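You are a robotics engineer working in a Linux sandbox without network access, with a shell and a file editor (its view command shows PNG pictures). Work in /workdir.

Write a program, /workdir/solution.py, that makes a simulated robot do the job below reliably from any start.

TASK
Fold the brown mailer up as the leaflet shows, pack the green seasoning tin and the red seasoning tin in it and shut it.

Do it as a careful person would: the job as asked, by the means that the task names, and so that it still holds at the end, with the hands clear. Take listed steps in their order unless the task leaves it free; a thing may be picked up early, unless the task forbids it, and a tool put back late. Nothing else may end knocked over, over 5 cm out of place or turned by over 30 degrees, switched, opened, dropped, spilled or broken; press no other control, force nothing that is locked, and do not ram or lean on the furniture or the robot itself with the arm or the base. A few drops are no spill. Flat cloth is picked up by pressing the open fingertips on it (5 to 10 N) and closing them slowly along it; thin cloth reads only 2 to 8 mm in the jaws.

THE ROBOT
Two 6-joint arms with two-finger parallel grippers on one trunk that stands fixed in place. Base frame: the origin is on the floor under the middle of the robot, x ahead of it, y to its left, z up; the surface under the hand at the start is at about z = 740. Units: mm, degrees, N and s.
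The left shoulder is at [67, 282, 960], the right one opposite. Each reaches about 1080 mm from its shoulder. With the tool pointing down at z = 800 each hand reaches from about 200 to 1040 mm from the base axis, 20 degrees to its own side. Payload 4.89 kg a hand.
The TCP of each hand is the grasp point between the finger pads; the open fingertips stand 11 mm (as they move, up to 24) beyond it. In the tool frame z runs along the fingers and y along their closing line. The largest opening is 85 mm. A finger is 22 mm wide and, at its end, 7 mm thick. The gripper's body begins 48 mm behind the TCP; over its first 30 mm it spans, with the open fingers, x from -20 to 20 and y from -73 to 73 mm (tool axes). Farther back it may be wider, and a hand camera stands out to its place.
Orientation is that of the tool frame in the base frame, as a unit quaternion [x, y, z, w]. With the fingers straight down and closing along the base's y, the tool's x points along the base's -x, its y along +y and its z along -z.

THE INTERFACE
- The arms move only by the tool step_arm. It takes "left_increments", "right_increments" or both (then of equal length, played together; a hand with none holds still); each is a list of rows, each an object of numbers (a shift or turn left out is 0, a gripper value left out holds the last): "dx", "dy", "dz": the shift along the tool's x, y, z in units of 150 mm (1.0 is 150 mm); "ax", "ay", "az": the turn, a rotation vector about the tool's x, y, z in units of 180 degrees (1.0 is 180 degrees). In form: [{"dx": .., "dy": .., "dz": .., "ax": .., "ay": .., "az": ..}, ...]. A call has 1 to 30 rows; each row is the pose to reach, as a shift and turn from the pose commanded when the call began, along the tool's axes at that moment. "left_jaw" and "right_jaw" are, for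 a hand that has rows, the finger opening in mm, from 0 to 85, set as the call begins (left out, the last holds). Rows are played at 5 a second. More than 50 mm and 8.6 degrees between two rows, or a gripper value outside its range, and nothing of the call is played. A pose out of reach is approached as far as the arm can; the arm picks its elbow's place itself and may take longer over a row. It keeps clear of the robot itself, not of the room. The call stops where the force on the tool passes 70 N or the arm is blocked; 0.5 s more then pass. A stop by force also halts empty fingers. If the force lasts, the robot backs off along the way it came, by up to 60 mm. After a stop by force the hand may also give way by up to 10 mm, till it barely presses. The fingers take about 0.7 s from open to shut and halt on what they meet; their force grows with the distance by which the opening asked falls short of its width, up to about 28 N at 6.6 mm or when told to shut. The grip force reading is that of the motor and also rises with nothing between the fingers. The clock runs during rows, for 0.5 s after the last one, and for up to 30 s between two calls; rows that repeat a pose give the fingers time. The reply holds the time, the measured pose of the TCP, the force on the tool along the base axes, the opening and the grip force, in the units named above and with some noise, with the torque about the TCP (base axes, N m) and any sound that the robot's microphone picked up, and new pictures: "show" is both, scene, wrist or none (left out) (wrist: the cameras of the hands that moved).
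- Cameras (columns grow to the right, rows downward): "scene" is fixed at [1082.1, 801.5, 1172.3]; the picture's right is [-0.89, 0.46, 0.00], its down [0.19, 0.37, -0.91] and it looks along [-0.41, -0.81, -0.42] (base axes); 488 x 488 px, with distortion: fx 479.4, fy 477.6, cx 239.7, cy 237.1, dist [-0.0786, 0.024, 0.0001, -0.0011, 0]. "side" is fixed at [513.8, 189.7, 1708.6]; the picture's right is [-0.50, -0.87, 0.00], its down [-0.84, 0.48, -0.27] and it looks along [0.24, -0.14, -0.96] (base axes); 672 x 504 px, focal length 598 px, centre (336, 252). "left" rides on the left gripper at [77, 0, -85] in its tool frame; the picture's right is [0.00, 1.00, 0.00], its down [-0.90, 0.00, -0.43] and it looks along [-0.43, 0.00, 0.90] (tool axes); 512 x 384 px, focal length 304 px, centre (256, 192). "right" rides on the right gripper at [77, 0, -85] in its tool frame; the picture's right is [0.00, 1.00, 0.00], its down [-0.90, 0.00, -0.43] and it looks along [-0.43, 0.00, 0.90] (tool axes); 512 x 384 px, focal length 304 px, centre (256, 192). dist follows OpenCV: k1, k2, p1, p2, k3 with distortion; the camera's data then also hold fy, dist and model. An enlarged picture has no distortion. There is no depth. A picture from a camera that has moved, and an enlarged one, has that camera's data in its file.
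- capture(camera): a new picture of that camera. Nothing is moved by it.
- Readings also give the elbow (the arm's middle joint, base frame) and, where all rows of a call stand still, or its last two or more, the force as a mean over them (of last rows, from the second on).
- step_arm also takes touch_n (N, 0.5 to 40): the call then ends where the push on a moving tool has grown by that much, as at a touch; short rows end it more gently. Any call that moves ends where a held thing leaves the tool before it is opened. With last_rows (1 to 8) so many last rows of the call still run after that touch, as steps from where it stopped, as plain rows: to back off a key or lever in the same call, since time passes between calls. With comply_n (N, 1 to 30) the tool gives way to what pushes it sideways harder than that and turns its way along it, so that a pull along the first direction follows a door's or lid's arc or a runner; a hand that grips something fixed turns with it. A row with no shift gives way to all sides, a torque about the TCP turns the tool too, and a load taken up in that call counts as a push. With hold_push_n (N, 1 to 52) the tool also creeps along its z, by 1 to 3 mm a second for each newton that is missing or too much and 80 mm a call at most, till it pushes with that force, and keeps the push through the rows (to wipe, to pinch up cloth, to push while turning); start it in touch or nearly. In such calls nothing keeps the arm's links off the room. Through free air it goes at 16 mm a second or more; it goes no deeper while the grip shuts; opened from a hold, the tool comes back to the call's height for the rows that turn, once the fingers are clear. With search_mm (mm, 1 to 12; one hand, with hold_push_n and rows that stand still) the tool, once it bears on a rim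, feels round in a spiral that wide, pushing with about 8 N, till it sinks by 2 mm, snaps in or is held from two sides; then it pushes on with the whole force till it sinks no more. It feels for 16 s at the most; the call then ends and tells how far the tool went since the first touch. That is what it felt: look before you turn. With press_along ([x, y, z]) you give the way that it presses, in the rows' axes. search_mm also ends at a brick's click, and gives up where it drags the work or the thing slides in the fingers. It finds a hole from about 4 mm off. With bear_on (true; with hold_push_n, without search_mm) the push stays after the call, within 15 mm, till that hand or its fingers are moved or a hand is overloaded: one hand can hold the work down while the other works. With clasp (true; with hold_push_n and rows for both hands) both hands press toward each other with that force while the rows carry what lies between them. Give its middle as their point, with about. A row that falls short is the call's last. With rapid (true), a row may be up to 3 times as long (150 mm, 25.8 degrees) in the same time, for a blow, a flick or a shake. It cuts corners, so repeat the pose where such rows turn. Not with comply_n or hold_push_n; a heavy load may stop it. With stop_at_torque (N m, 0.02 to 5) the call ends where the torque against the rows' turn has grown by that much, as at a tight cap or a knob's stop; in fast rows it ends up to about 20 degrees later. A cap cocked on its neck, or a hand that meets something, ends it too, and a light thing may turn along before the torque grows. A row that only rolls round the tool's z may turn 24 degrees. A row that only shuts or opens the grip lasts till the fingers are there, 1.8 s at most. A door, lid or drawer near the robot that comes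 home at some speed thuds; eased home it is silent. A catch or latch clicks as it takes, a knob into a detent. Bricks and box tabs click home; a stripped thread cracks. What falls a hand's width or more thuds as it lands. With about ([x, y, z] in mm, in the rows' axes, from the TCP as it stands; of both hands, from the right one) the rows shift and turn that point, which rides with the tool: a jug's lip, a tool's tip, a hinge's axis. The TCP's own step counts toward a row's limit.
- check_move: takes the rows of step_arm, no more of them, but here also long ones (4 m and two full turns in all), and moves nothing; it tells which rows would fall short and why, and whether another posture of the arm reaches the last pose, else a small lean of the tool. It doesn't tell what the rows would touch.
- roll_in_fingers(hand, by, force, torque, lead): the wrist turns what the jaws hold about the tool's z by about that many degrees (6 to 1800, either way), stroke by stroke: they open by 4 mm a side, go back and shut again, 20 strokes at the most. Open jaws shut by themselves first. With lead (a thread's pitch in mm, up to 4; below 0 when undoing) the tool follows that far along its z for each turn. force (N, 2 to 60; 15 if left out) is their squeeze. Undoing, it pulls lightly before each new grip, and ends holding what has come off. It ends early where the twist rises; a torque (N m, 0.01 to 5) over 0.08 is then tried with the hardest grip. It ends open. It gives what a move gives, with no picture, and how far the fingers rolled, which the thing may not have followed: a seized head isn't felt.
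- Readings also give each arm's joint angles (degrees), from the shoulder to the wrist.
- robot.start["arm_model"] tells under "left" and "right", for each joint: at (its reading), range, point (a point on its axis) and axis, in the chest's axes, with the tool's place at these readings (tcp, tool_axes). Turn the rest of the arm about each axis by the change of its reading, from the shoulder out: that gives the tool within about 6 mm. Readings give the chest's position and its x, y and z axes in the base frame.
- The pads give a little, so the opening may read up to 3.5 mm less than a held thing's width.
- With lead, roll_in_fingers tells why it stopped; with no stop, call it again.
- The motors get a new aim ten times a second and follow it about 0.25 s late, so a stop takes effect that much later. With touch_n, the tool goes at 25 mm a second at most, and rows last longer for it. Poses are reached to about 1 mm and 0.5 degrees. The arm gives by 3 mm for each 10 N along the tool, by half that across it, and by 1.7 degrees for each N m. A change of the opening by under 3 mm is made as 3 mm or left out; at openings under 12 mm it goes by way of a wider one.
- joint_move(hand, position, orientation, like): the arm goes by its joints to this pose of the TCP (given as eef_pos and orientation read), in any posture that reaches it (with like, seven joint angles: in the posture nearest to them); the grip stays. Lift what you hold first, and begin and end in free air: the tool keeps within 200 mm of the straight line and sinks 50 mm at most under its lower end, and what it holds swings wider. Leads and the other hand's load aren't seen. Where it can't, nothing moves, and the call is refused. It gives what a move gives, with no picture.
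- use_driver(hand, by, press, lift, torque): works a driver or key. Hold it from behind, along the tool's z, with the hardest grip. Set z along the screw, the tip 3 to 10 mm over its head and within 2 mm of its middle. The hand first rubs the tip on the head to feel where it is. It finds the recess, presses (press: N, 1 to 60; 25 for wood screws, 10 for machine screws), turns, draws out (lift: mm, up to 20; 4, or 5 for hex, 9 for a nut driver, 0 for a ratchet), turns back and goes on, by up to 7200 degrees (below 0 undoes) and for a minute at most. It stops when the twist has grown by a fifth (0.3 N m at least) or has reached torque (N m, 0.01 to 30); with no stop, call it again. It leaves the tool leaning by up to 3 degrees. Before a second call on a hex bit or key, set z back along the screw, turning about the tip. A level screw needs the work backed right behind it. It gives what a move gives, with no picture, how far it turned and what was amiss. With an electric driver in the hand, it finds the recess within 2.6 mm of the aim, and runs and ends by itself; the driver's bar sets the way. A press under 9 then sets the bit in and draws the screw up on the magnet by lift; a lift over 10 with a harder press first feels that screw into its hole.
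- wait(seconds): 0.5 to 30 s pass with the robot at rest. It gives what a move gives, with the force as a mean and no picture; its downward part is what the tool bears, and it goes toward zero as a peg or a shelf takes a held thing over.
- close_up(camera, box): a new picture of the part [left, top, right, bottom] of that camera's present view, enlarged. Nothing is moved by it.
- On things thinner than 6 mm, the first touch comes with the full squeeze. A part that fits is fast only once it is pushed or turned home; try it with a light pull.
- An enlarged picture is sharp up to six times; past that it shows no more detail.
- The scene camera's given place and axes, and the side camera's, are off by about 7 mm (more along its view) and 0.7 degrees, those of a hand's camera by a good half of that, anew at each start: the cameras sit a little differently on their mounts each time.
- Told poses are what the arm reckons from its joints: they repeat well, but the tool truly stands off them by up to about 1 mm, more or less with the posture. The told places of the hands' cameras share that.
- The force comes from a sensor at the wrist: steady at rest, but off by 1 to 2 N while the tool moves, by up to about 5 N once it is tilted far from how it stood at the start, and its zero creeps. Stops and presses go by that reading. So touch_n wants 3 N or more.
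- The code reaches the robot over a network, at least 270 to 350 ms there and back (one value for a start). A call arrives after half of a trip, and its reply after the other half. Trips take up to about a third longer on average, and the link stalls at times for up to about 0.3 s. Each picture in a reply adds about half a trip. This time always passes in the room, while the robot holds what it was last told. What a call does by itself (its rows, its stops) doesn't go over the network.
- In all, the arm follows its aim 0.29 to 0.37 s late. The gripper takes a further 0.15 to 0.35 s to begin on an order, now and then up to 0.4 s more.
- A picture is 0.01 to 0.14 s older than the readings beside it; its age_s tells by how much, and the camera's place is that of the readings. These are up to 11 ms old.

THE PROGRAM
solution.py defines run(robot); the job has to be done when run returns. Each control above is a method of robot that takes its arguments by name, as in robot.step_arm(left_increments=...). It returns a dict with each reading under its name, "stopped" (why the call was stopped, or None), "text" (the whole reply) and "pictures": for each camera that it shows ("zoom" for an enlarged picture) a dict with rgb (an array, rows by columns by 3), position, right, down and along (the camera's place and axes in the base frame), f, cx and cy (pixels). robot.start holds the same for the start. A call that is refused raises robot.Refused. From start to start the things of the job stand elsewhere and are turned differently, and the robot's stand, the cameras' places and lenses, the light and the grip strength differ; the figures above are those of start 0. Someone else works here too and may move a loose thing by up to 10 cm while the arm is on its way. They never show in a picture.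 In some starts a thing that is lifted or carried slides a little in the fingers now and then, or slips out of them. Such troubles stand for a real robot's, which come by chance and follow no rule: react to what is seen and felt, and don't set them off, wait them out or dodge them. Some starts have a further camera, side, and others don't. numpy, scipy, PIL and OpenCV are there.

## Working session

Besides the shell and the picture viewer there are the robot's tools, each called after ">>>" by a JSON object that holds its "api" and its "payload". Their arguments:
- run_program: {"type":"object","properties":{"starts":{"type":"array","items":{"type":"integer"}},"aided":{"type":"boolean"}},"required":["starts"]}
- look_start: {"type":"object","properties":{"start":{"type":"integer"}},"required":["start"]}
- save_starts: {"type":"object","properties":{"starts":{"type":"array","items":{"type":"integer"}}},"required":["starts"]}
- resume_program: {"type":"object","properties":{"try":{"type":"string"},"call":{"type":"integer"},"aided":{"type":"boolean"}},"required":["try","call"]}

Start 0 reads:
clock: 0.0
left_eef_pos: [552.4, 309.4, 997.3]
left_orientation: [0.0, 1.0, -0.001, 0.0]
left_contact_force: [0.0, 0.0, 0.0]
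left_ft_torque: [0.0, 0.0, 0.0]
left_grip_width: 85.2
left_grasp_force: 0.0
left_joint angles: [-2.8, 3.0, 0.0, 108.7, 111.7, 89.9, -2.8]
left_elbow: [83.0, 414.0, 1384.0]
right_eef_pos: [530.1, -183.0, 1061.8]
right_orientation: [0.0, 1.0, 0.0, 0.0]
right_contact_force: [0.0, 0.0, 0.0]
right_ft_torque: [0.0, 0.0, 0.0]
right_grip_width: 85.2
right_grasp_force: 0.0
right_joint angles: [12.0, 3.5, 0.0, 98.4, 101.8, 90.0, 12.1]
right_elbow: [84.1, -408.0, 1384.2]
chest position: [-0.0, 0.0, 959.9]
chest axes: [[1.0, -0.0002, 0.0], [0.0002, 1.0, 0.0], [0.0, 0.0, 1.0]]
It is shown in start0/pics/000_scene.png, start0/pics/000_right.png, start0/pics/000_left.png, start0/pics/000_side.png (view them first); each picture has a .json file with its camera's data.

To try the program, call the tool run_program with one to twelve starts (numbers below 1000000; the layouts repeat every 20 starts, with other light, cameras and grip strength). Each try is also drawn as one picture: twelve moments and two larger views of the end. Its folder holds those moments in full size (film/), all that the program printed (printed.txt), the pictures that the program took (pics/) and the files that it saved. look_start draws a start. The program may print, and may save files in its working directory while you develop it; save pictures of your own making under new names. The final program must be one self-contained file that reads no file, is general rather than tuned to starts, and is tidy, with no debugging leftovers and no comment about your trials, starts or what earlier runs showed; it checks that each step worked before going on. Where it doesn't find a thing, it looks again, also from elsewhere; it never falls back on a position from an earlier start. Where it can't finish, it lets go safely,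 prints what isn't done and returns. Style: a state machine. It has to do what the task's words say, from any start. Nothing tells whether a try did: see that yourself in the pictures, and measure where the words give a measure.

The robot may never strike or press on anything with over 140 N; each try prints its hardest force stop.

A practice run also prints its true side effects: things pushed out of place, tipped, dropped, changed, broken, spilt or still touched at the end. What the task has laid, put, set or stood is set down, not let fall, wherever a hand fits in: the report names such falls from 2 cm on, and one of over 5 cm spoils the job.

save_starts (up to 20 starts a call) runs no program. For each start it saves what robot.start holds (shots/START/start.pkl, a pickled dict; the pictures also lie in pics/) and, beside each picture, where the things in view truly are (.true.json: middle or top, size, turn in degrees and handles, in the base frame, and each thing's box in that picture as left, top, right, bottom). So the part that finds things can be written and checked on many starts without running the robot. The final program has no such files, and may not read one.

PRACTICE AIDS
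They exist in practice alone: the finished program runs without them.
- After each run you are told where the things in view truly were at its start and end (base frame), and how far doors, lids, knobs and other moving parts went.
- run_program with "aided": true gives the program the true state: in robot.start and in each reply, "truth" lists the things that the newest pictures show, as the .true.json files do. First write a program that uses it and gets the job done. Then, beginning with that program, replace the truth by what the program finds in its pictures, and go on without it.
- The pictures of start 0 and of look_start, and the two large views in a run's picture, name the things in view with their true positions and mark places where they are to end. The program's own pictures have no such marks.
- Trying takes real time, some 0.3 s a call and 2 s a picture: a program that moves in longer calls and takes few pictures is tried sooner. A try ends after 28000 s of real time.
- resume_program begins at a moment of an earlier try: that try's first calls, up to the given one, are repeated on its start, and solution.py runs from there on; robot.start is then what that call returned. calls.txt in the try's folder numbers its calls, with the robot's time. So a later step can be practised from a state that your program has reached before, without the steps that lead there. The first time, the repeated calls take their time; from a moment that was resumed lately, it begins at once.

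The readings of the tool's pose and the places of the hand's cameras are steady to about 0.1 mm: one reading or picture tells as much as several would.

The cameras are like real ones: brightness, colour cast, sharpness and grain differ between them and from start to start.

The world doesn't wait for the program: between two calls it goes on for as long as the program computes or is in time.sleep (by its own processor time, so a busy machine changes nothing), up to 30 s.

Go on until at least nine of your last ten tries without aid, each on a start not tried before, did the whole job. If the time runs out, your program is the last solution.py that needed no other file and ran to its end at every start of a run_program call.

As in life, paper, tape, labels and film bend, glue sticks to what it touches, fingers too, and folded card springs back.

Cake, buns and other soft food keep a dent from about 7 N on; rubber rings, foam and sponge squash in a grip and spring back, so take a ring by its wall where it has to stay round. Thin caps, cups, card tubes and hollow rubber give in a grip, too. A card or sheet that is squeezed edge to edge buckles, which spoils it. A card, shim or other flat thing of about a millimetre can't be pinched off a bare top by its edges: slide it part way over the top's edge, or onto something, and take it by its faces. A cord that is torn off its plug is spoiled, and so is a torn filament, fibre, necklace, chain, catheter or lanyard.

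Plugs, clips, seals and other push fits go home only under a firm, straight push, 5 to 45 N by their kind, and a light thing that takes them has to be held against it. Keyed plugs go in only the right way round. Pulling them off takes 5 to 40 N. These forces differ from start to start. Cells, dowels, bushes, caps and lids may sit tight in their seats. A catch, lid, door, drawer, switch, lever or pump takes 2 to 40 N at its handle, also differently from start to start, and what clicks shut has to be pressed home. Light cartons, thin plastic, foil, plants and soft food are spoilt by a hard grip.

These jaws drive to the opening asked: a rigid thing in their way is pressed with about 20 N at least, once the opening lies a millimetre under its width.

```bash
cd /workdir; ls -laR . | head -60; cat start0/pics/*.json; nproc; free -g; python3 -V
```

```text
.:
total 16
drwxr-xr-x  4 agent agent 4096 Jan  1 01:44 .
drwxr-xr-x 22 root  root  4096 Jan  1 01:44 ..
drwxr-xr-x  2 agent agent 4096 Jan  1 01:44 pics
drwxr-xr-x  3 agent agent 4096 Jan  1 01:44 start0

./pics:
total 8
drwxr-xr-x 2 agent agent 4096 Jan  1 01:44 .
drwxr-xr-x 4 agent agent 4096 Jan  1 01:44 ..

./start0:
total 12
drwxr-xr-x 3 agent agent 4096 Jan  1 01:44 .
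drwxr-xr-x 4 agent agent 4096 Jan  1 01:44 ..
drwxr-xr-x 2 agent agent 4096 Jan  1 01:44 pics

./start0/pics:
total 1448
drwxr-xr-x 2 agent agent   4096 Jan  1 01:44 .
drwxr-xr-x 3 agent agent   4096 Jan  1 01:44 ..
-rw-r--r-- 1 agent agent    193 Jan  1  1970 000_left.json
-rw-r--r-- 1 agent agent 287440 Jan  1  1970 000_left.png
-rw-r--r-- 1 agent agent    195 Jan  1  1970 000_right.json
-rw-r--r-- 1 agent agent 312735 Jan  1  1970 000_right.png
-rw-r--r-- 1 agent agent    272 Jan  1  1970 000_scene.json
-rw-r--r-- 1 agent agent 326047 Jan  1  1970 000_scene.png
-rw-r--r-- 1 agent agent    196 Jan  1  1970 000_side.json
-rw-r--r-- 1 agent agent 522375 Jan  1  1970 000_side.png
{"position": [476.5, 309.9, 1082.7], "right": [0.001, 1.0, -0.0035], "down": [0.9031, 0.0006, 0.4294], "along": [0.4294, -0.0036, -0.9031], "f": 304.3, "cx": 256.0, "cy": 192.0, "age_s": 0.082}{"position": [453.1, -182.3, 1146.3], "right": [0.0015, 1.0, -0.003], "down": [0.9034, -0.0001, 0.4289], "along": [0.4289, -0.0033, -0.9034], "f": 304.3, "cx": 256.0, "cy": 192.0, "age_s": 0.094}{"position": [1082.1, 801.5, 1172.3], "right": [-0.8903, 0.4555, 0.0], "down": [0.189, 0.3695, -0.9098], "along": [-0.4144, -0.81, -0.4151], "f": 479.4, "cx": 239.7, "cy": 237.1, "fy": 477.6, "dist": [-0.0786, 0.024, 0.0001, -0.0011, 0], "model": "radial", "age_s": 0.092}{"position": [513.8, 189.7, 1708.6], "right": [-0.4959, -0.8684, 0.0], "down": [-0.8356, 0.4772, -0.2722], "along": [0.2364, -0.135, -0.9622], "f": 597.7, "cx": 336.0, "cy": 252.0, "age_s": 0.087}2
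               total        used        free      shared  buff/cache   available
Mem:               3           0           3           0           0           3
Swap:              0           0           0
Python 3.13.15
```

View /workdir/start0/pics/000_scene.png

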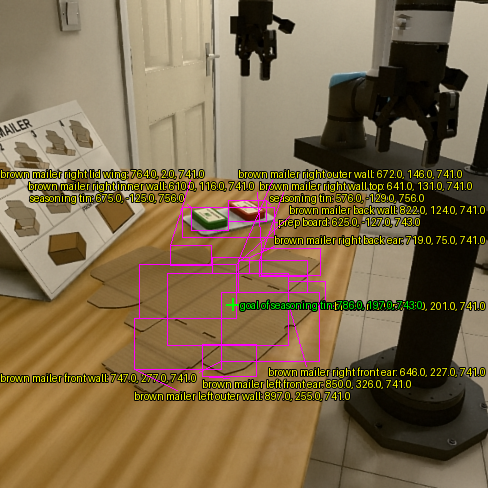

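View /workdir/start0/pics/000_side.png

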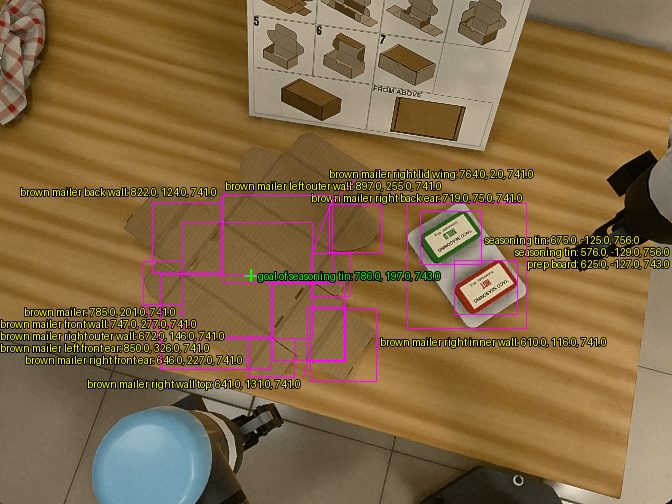

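View /workdir/start0/pics/000_left.png

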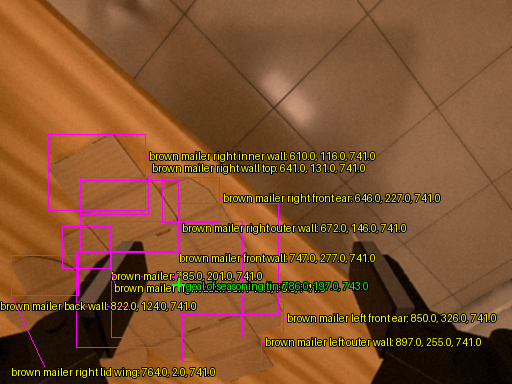

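View /workdir/start0/pics/000_right.png

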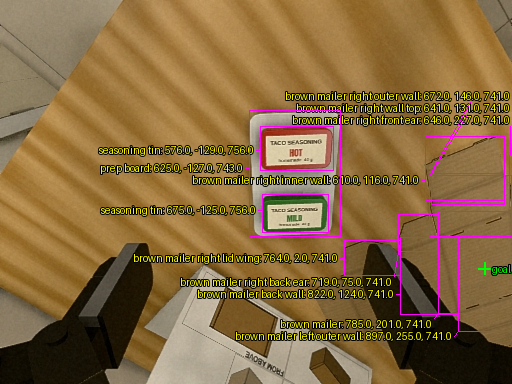

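>>> {"api": "save_starts", "payload": {"starts": [0,1,2,3,4,5,6,7,8,9,10,11,12,13,14,15,16,17,18,19]}}

```text
shots/0: start.pkl, pics/000_scene.true.json, pics/000_right.true.json, pics/000_left.true.json, pics/000_side.true.json
shots/1: start.pkl, pics/000_scene.true.json, pics/000_right.true.json, pics/000_left.true.json, pics/000_side.true.json
shots/2: start.pkl, pics/000_scene.true.json, pics/000_right.true.json, pics/000_left.true.json, pics/000_side.true.json
shots/3: start.pkl, pics/000_scene.true.json, pics/000_right.true.json, pics/000_left.true.json, pics/000_side.true.json
shots/4: start.pkl, pics/000_scene.true.json, pics/000_right.true.json, pics/000_left.true.json, pics/000_side.true.json
shots/5: start.pkl, pics/000_scene.true.json, pics/000_right.true.json, pics/000_left.true.json, pics/000_side.true.json
shots/6: start.pkl, pics/000_scene.true.json, pics/000_right.true.json, pics/000_left.true.json, pics/000_side.true.json
shots/7: start.pkl, pics/000_scene.true.json, pics/000_right.true.json, pics/000_left.true.json, pics/000_side.true.json
shots/8: start.pkl, pics/000_scene.true.json, pics/000_right.true.json, pics/000_left.true.json, pics/000_side.true.json
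shots/9: start.pkl, pics/000_scene.true.json, pics/000_right.true.json, pics/000_left.true.json, pics/000_side.true.json
shots/10: start.pkl, pics/000_scene.true.json, pics/000_right.true.json, pics/000_left.true.json, pics/000_side.true.json
shots/11: start.pkl, pics/000_scene.true.json, pics/000_right.true.json, pics/000_left.true.json, pics/000_side.true.json
shots/12: start.pkl, pics/000_scene.true.json, pics/000_right.true.json, pics/000_left.true.json, pics/000_side.true.json
shots/13: start.pkl, pics/000_scene.true.json, pics/000_right.true.json, pics/000_left.true.json, pics/000_side.true.json
shots/14: start.pkl, pics/000_scene.true.json, pics/000_right.true.json, pics/000_left.true.json, pics/000_side.true.json
shots/15: start.pkl, pics/000_scene.true.json, pics/000_right.true.json, pics/000_left.true.json, pics/000_side.true.json
shots/16: start.pkl, pics/000_scene.true.json, pics/000_right.true.json, pics/000_left.true.json, pics/000_side.true.json
shots/17: start.pkl, pics/000_scene.true.json, pics/000_right.true.json, pics/000_left.true.json, pics/000_side.true.json
shots/18: start.pkl, pics/000_scene.true.json, pics/000_right.true.json, pics/000_left.true.json, pics/000_side.true.json
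shots/19: start.pkl, pics/000_scene.true.json, pics/000_right.true.json, pics/000_left.true.json, pics/000_side.true.json
```

```bash
cd /workdir; ls shots/0 shots/0/pics; cat shots/0/pics/000_side.true.json; python3 -c "
import pickle
d=pickle.load(open('shots/0/start.pkl','rb'))
for k,v in d.items():
    if k=='pictures':
        for c,p in v.items(): print(c,{a:(b if a!='rgb' else b.shape) for a,b in p.items()})
    else: print(k,':',v)
"; pip list 2>/dev/null
```

```text
shots/0:
pics
start.pkl

shots/0/pics:
000_left.json
000_left.png
000_left.true.json
000_right.json
000_right.png
000_right.true.json
000_scene.json
000_scene.png
000_scene.true.json
000_side.json
000_side.png
000_side.true.json
{"time_s": 0.0, "things": [{"name": "brown mailer", "centre": [785.0, 201.0, 741.0], "size": [186.0, 108.0, 3.0], "yaw": -154.0, "tilt": 0, "foot_top_z": [740.0, 743.0], "box": [182, 222, 312, 338]}, {"name": "seasoning tin", "centre": [675.0, -125.0, 756.0], "size": [94.0, 54.0, 18.0], "yaw": 93.0, "tilt": 0, "foot_top_z": [747.0, 765.0], "box": [420, 211, 481, 264]}, {"name": "brown mailer inside", "top": [786.0, 197.0, 743.0], "size": [142.0, 81.0], "yaw": -154.0}, {"name": "seasoning tin", "centre": [576.0, -129.0, 756.0], "size": [94.0, 54.0, 18.0], "yaw": 93.0, "tilt": 0, "foot_top_z": [747.0, 765.0], "box": [454, 260, 517, 314]}, {"name": "brown mailer right front ear", "centre": [646.0, 227.0, 741.0], "handles": [[631.0, 215.0, 741.0]], "moves": "turns", "axis": [-0.44, 0.9, 0.0], "pivot": [666.0, 239.0, 741.0], "now": -0.0, "shut_open": [90.0, 0.0], "box": [249, 338, 294, 377]}, {"name": "brown mailer front wall", "centre": [747.0, 277.0, 741.0], "moves": "turns", "axis": [0.9, 0.44, 0.0], "pivot": [761.0, 249.0, 741.0], "now": 0.0, "shut_open": [90.0, 0.0], "box":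 [160, 274, 271, 369]}, {"name": "brown mailer right wall top", "centre": [641.0, 131.0, 741.0], "moves": "turns", "axis": [-0.44, 0.9, 0.0], "pivot": [644.0, 133.0, 741.0], "now": 0.0, "shut_open": [90.0, 0.0], "box": [307, 306, 345, 361]}, {"name": "brown mailer right inner wall", "centre": [610.0, 116.0, 741.0], "handles": [[589.0, 106.0, 741.0]], "moves": "turns", "axis": [-0.44, 0.9, 0.0], "pivot": [638.0, 130.0, 741.0], "now": 0.0, "shut_open": [90.0, 0.0], "box": [310, 308, 376, 381]}, {"name": "brown mailer right outer wall", "centre": [672.0, 146.0, 741.0], "moves": "turns", "axis": [-0.44, 0.9, 0.0], "pivot": [701.0, 160.0, 741.0], "now": -0.0, "shut_open": [90.0, 0.0], "box": [273, 283, 344, 360]}, {"name": "prep board", "centre": [625.0, -127.0, 743.0], "size": [120.0, 190.0, 7.0], "yaw": 93.0, "tilt": 0, "foot_top_z": [740.0, 747.0], "box": [407, 203, 526, 328]}, {"name": "brown mailer right back ear", "centre": [719.0, 75.0, 741.0], "handles": [[701.0, 71.0, 741.0]], "moves": "turns", "axis": [-0.44, 0.9, 0.0], "pivot": [741.0, 84.0, 741.0], "now": 0.0, "shut_open": [90.0, 0.0], "box": [311, 253, 350, 296]}, {"name": "brown mailer left front ear", "centre": [850.0, 326.0, 741.0], "handles": [[868.0, 330.0, 741.0]], "moves": "turns", "axis": [0.44, -0.9, 0.0], "pivot": [828.0, 318.0, 741.0], "now": -0.0, "shut_open": [90.0, 0.0], "box": [143, 261, 182, 304]}, {"name": "brown mailer back wall", "centre": [822.0, 124.0, 741.0], "moves": "turns", "axis": [-0.9, -0.44, 0.0], "pivot": [808.0, 152.0, 741.0], "now": -0.0, "shut_open": [90.0, 0.0], "box": [223, 195, 332, 282]}, {"name": "brown mailer left outer wall", "centre": [897.0, 255.0, 741.0], "moves": "turns", "axis": [0.44, -0.9, 0.0], "pivot": [869.0, 241.0, 741.0], "now": -0.0, "shut_open": [90.0, 0.0], "box":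 [152, 202, 221, 273]}, {"name": "brown mailer right lid wing", "centre": [764.0, 2.0, 741.0], "handles": [[748.0, -17.0, 741.0]], "moves": "turns", "axis": [-0.44, 0.9, 0.0], "pivot": [784.0, 14.0, 741.0], "now": 0.0, "shut_open": [90.0, 0.0], "box": [329, 204, 381, 252]}]}stopped : None
text : clock: 0.0
left_eef_pos: [552.4, 309.4, 997.3]
left_orientation: [0.0, 1.0, -0.001, 0.0]
left_contact_force: [0.0, 0.0, 0.0]
left_ft_torque: [0.0, 0.0, 0.0]
left_grip_width: 85.2
left_grasp_force: 0.0
left_joint angles: [-2.8, 3.0, 0.0, 108.7, 111.7, 89.9, -2.8]
left_elbow: [83.0, 414.0, 1384.0]
right_eef_pos: [530.1, -183.0, 1061.8]
right_orientation: [0.0, 1.0, 0.0, 0.0]
right_contact_force: [0.0, 0.0, 0.0]
right_ft_torque: [0.0, 0.0, 0.0]
right_grip_width: 85.2
right_grasp_force: 0.0
right_joint angles: [12.0, 3.5, 0.0, 98.4, 101.8, 90.0, 12.1]
right_elbow: [84.1, -408.0, 1384.2]
chest position: [-0.0, 0.0, 959.9]
chest axes: [[1.0, -0.0002, 0.0], [0.0002, 1.0, 0.0], [0.0, 0.0, 1.0]]
clock : 0.0
left_eef_pos : [552.4, 309.4, 997.3]
left_orientation : [0.0, 1.0, -0.001, 0.0]
left_contact_force : [0.0, 0.0, 0.0]
left_ft_torque : [0.0, 0.0, 0.0]
left_grip_width : 85.2
left_grasp_force : 0.0
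left_joint angles : [-2.8, 3.0, 0.0, 108.7, 111.7, 89.9, -2.8]
left_elbow : [83.0, 414.0, 1384.0]
right_eef_pos : [530.1, -183.0, 1061.8]
right_orientation : [0.0, 1.0, 0.0, 0.0]
right_contact_force : [0.0, 0.0, 0.0]
right_ft_torque : [0.0, 0.0, 0.0]
right_grip_width : 85.2
right_grasp_force : 0.0
right_joint angles : [12.0, 3.5, 0.0, 98.4, 101.8, 90.0, 12.1]
right_elbow : [84.1, -408.0, 1384.2]
chest position : [-0.0, 0.0, 959.9]
chest axes : [[1.0, -0.0002, 0.0], [0.0002, 1.0, 0.0], [0.0, 0.0, 1.0]]
scene {'position': array([1082.1,  801.5, 1172.3]), 'right': array([-0.8903,  0.4555,  0.    ]), 'down': array([ 0.189 ,  0.3695, -0.9098]), 'along': array([-0.4144, -0.81  , -0.4151]), 'f': 479.4, 'cx': 239.7, 'cy': 237.1, 'fy': 477.6, 'dist': array([-0.0786,  0.024 ,  0.0001, -0.0011,  0.    ]), 'model': 'radial', 'age_s': 0.092, 'rgb': (488, 488, 3)}
right {'position': array([ 453.1, -182.3, 1146.3]), 'right': array([ 0.0015,  1.    , -0.003 ]), 'down': array([ 9.034e-01, -1.000e-04,  4.289e-01]), 'along': array([ 0.4289, -0.0033, -0.9034]), 'f': 304.3, 'cx': 256.0, 'cy': 192.0, 'age_s': 0.094, 'rgb': (384, 512, 3)}
left {'position': array([ 476.5,  309.9, 1082.7]), 'right': array([ 0.001 ,  1.    , -0.0035]), 'down': array([9.031e-01, 6.000e-04, 4.294e-01]), 'along': array([ 0.4294, -0.0036, -0.9031]), 'f': 304.3, 'cx': 256.0, 'cy': 192.0, 'age_s': 0.082, 'rgb': (384, 512, 3)}
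side {'position': array([ 513.8,  189.7, 1708.6]), 'right': array([-0.4959, -0.8684,  0.    ]), 'down': array([-0.8356,  0.4772, -0.2722]), 'along': array([ 0.2364, -0.135 , -0.9622]), 'f': 597.7, 'cx': 336.0, 'cy': 252.0, 'age_s': 0.087, 'rgb': (504, 672, 3)}
arm_model : {'left': {'at': [-2.79, 2.99, 0.0, 108.73, 111.73, 89.94, -2.78], 'range': [[-170.0, 170.0], [-95.0, 112.0], [0.0, 0.0], [2.0, 164.0], [-66.0, 273.0], [-170.0, 170.0], [-175.0, 175.0]], 'point': [[60.0, 420.0, 0.0], [66.7, 282.2, 0.0], [66.7, 282.2, 0.0], [82.5, 414.1, 424.4], [446.2, 431.8, 279.3], [452.4, 305.0, 279.3], [552.3, 309.8, 179.3]], 'axis': [[0.0, 0.0, -1.0], [-0.0488, 0.9988, 0.0], [0.0, 0.0, 0.0], [-0.0488, 0.9988, 0.0], [0.0488, -0.9988, 0.0], [0.9988, 0.0488, 0.0001], [-0.0001, 0.001, 1.0]], 'slides': [False, False, False, False, False, False, False], 'tcp': [552.3, 309.6, 37.3], 'tool_axes': [[-1.0, -0.0002, -0.0001], [-0.0002, 1.0, -0.001], [0.0001, -0.001, -1.0]]}, 'right': {'at': [12.03, 3.46, 0.0, 98.39, 101.82, 90.02, 12.07], 'range': [[-170.0, 170.0], [-95.0, 112.0], [0.0, 0.0], [2.0, 164.0], [-66.0, 273.0], [-170.0, 170.0], [-175.0, 175.0]], 'point': [[60.0, -420.0, 0.0], [31.2, -285.0, 0.0], [31.2, -285.0, 0.0], [83.6, -407.8, 424.2], [458.8, -327.8, 343.7], [432.4, -203.6, 343.7], [530.1, -182.8, 243.7]], 'axis': [[0.0, 0.0, 1.0], [-0.2085, 0.978, 0.0], [0.0, 0.0, 0.0], [-0.2085, 0.978, 0.0], [0.2085, -0.978, 0.0], [-0.978, -0.2085, 0.0005], [-0.0005, -0.0004, -1.0]], 'slides': [False, False, False, False, False, False, False], 'tcp': [530.0, -182.9, 101.6], 'tool_axes': [[-1.0, 0.0006, 0.0005], [0.0006, 1.0, -0.0004], [-0.0005, -0.0004, -1.0]]}}
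```

```bash
cd /workdir; mkdir -p tmp; cat > tools_montage.py <<'E'
import cv2,numpy as np,sys
def montage(files,cols,out,scale=1.0,labels=None):
    ims=[cv2.imread(f) if isinstance(f,str) else f for f in files]
    h=max(i.shape[0] for i in ims if i is not None); w=max(i.shape[1] for i in ims if i is not None)
    rows=(len(ims)+cols-1)//cols
    M=np.zeros((rows*h,cols*w,3),np.uint8)
    for k,i in enumerate(ims):
        if i is None: continue
        M[k//cols*h:k//cols*h+i.shape[0],k%cols*w:k%cols*w+i.shape[1]]=i
        lab=labels[k] if labels else str(k)
        cv2.putText(M,lab,(k%cols*w+5,k//cols*h+22),0,0.7,(0,255,255),2)
    if scale!=1: M=cv2.resize(M,None,fx=scale,fy=scale,interpolation=cv2.INTER_AREA if scale<1 else cv2.INTER_CUBIC)
    cv2.imwrite(out,M)
E
python3 -c "
from tools_montage import *
montage([f'shots/{i}/pics/000_side.png' for i in range(20)],5,'tmp/side.png',0.6)
montage([f'shots/{i}/pics/000_scene.png' for i in range(20)],5,'tmp/scene.png',0.8)
montage([f'shots/0/pics/000_side.png'],1,'tmp/s0.png',2.2)
"; python3 -c "import scipy,cv2,numpy;print(scipy.__version__,cv2.__version__,numpy.__version__)"; python3 -c "import matplotlib"; python3 -c "import mujoco"
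```

```text
1.16.1 4.12.0 2.3.5Traceback (most recent call last):
  File "<string>", line 1, in <module>
    import matplotlib
ModuleNotFoundError: No module named 'matplotlib'
```

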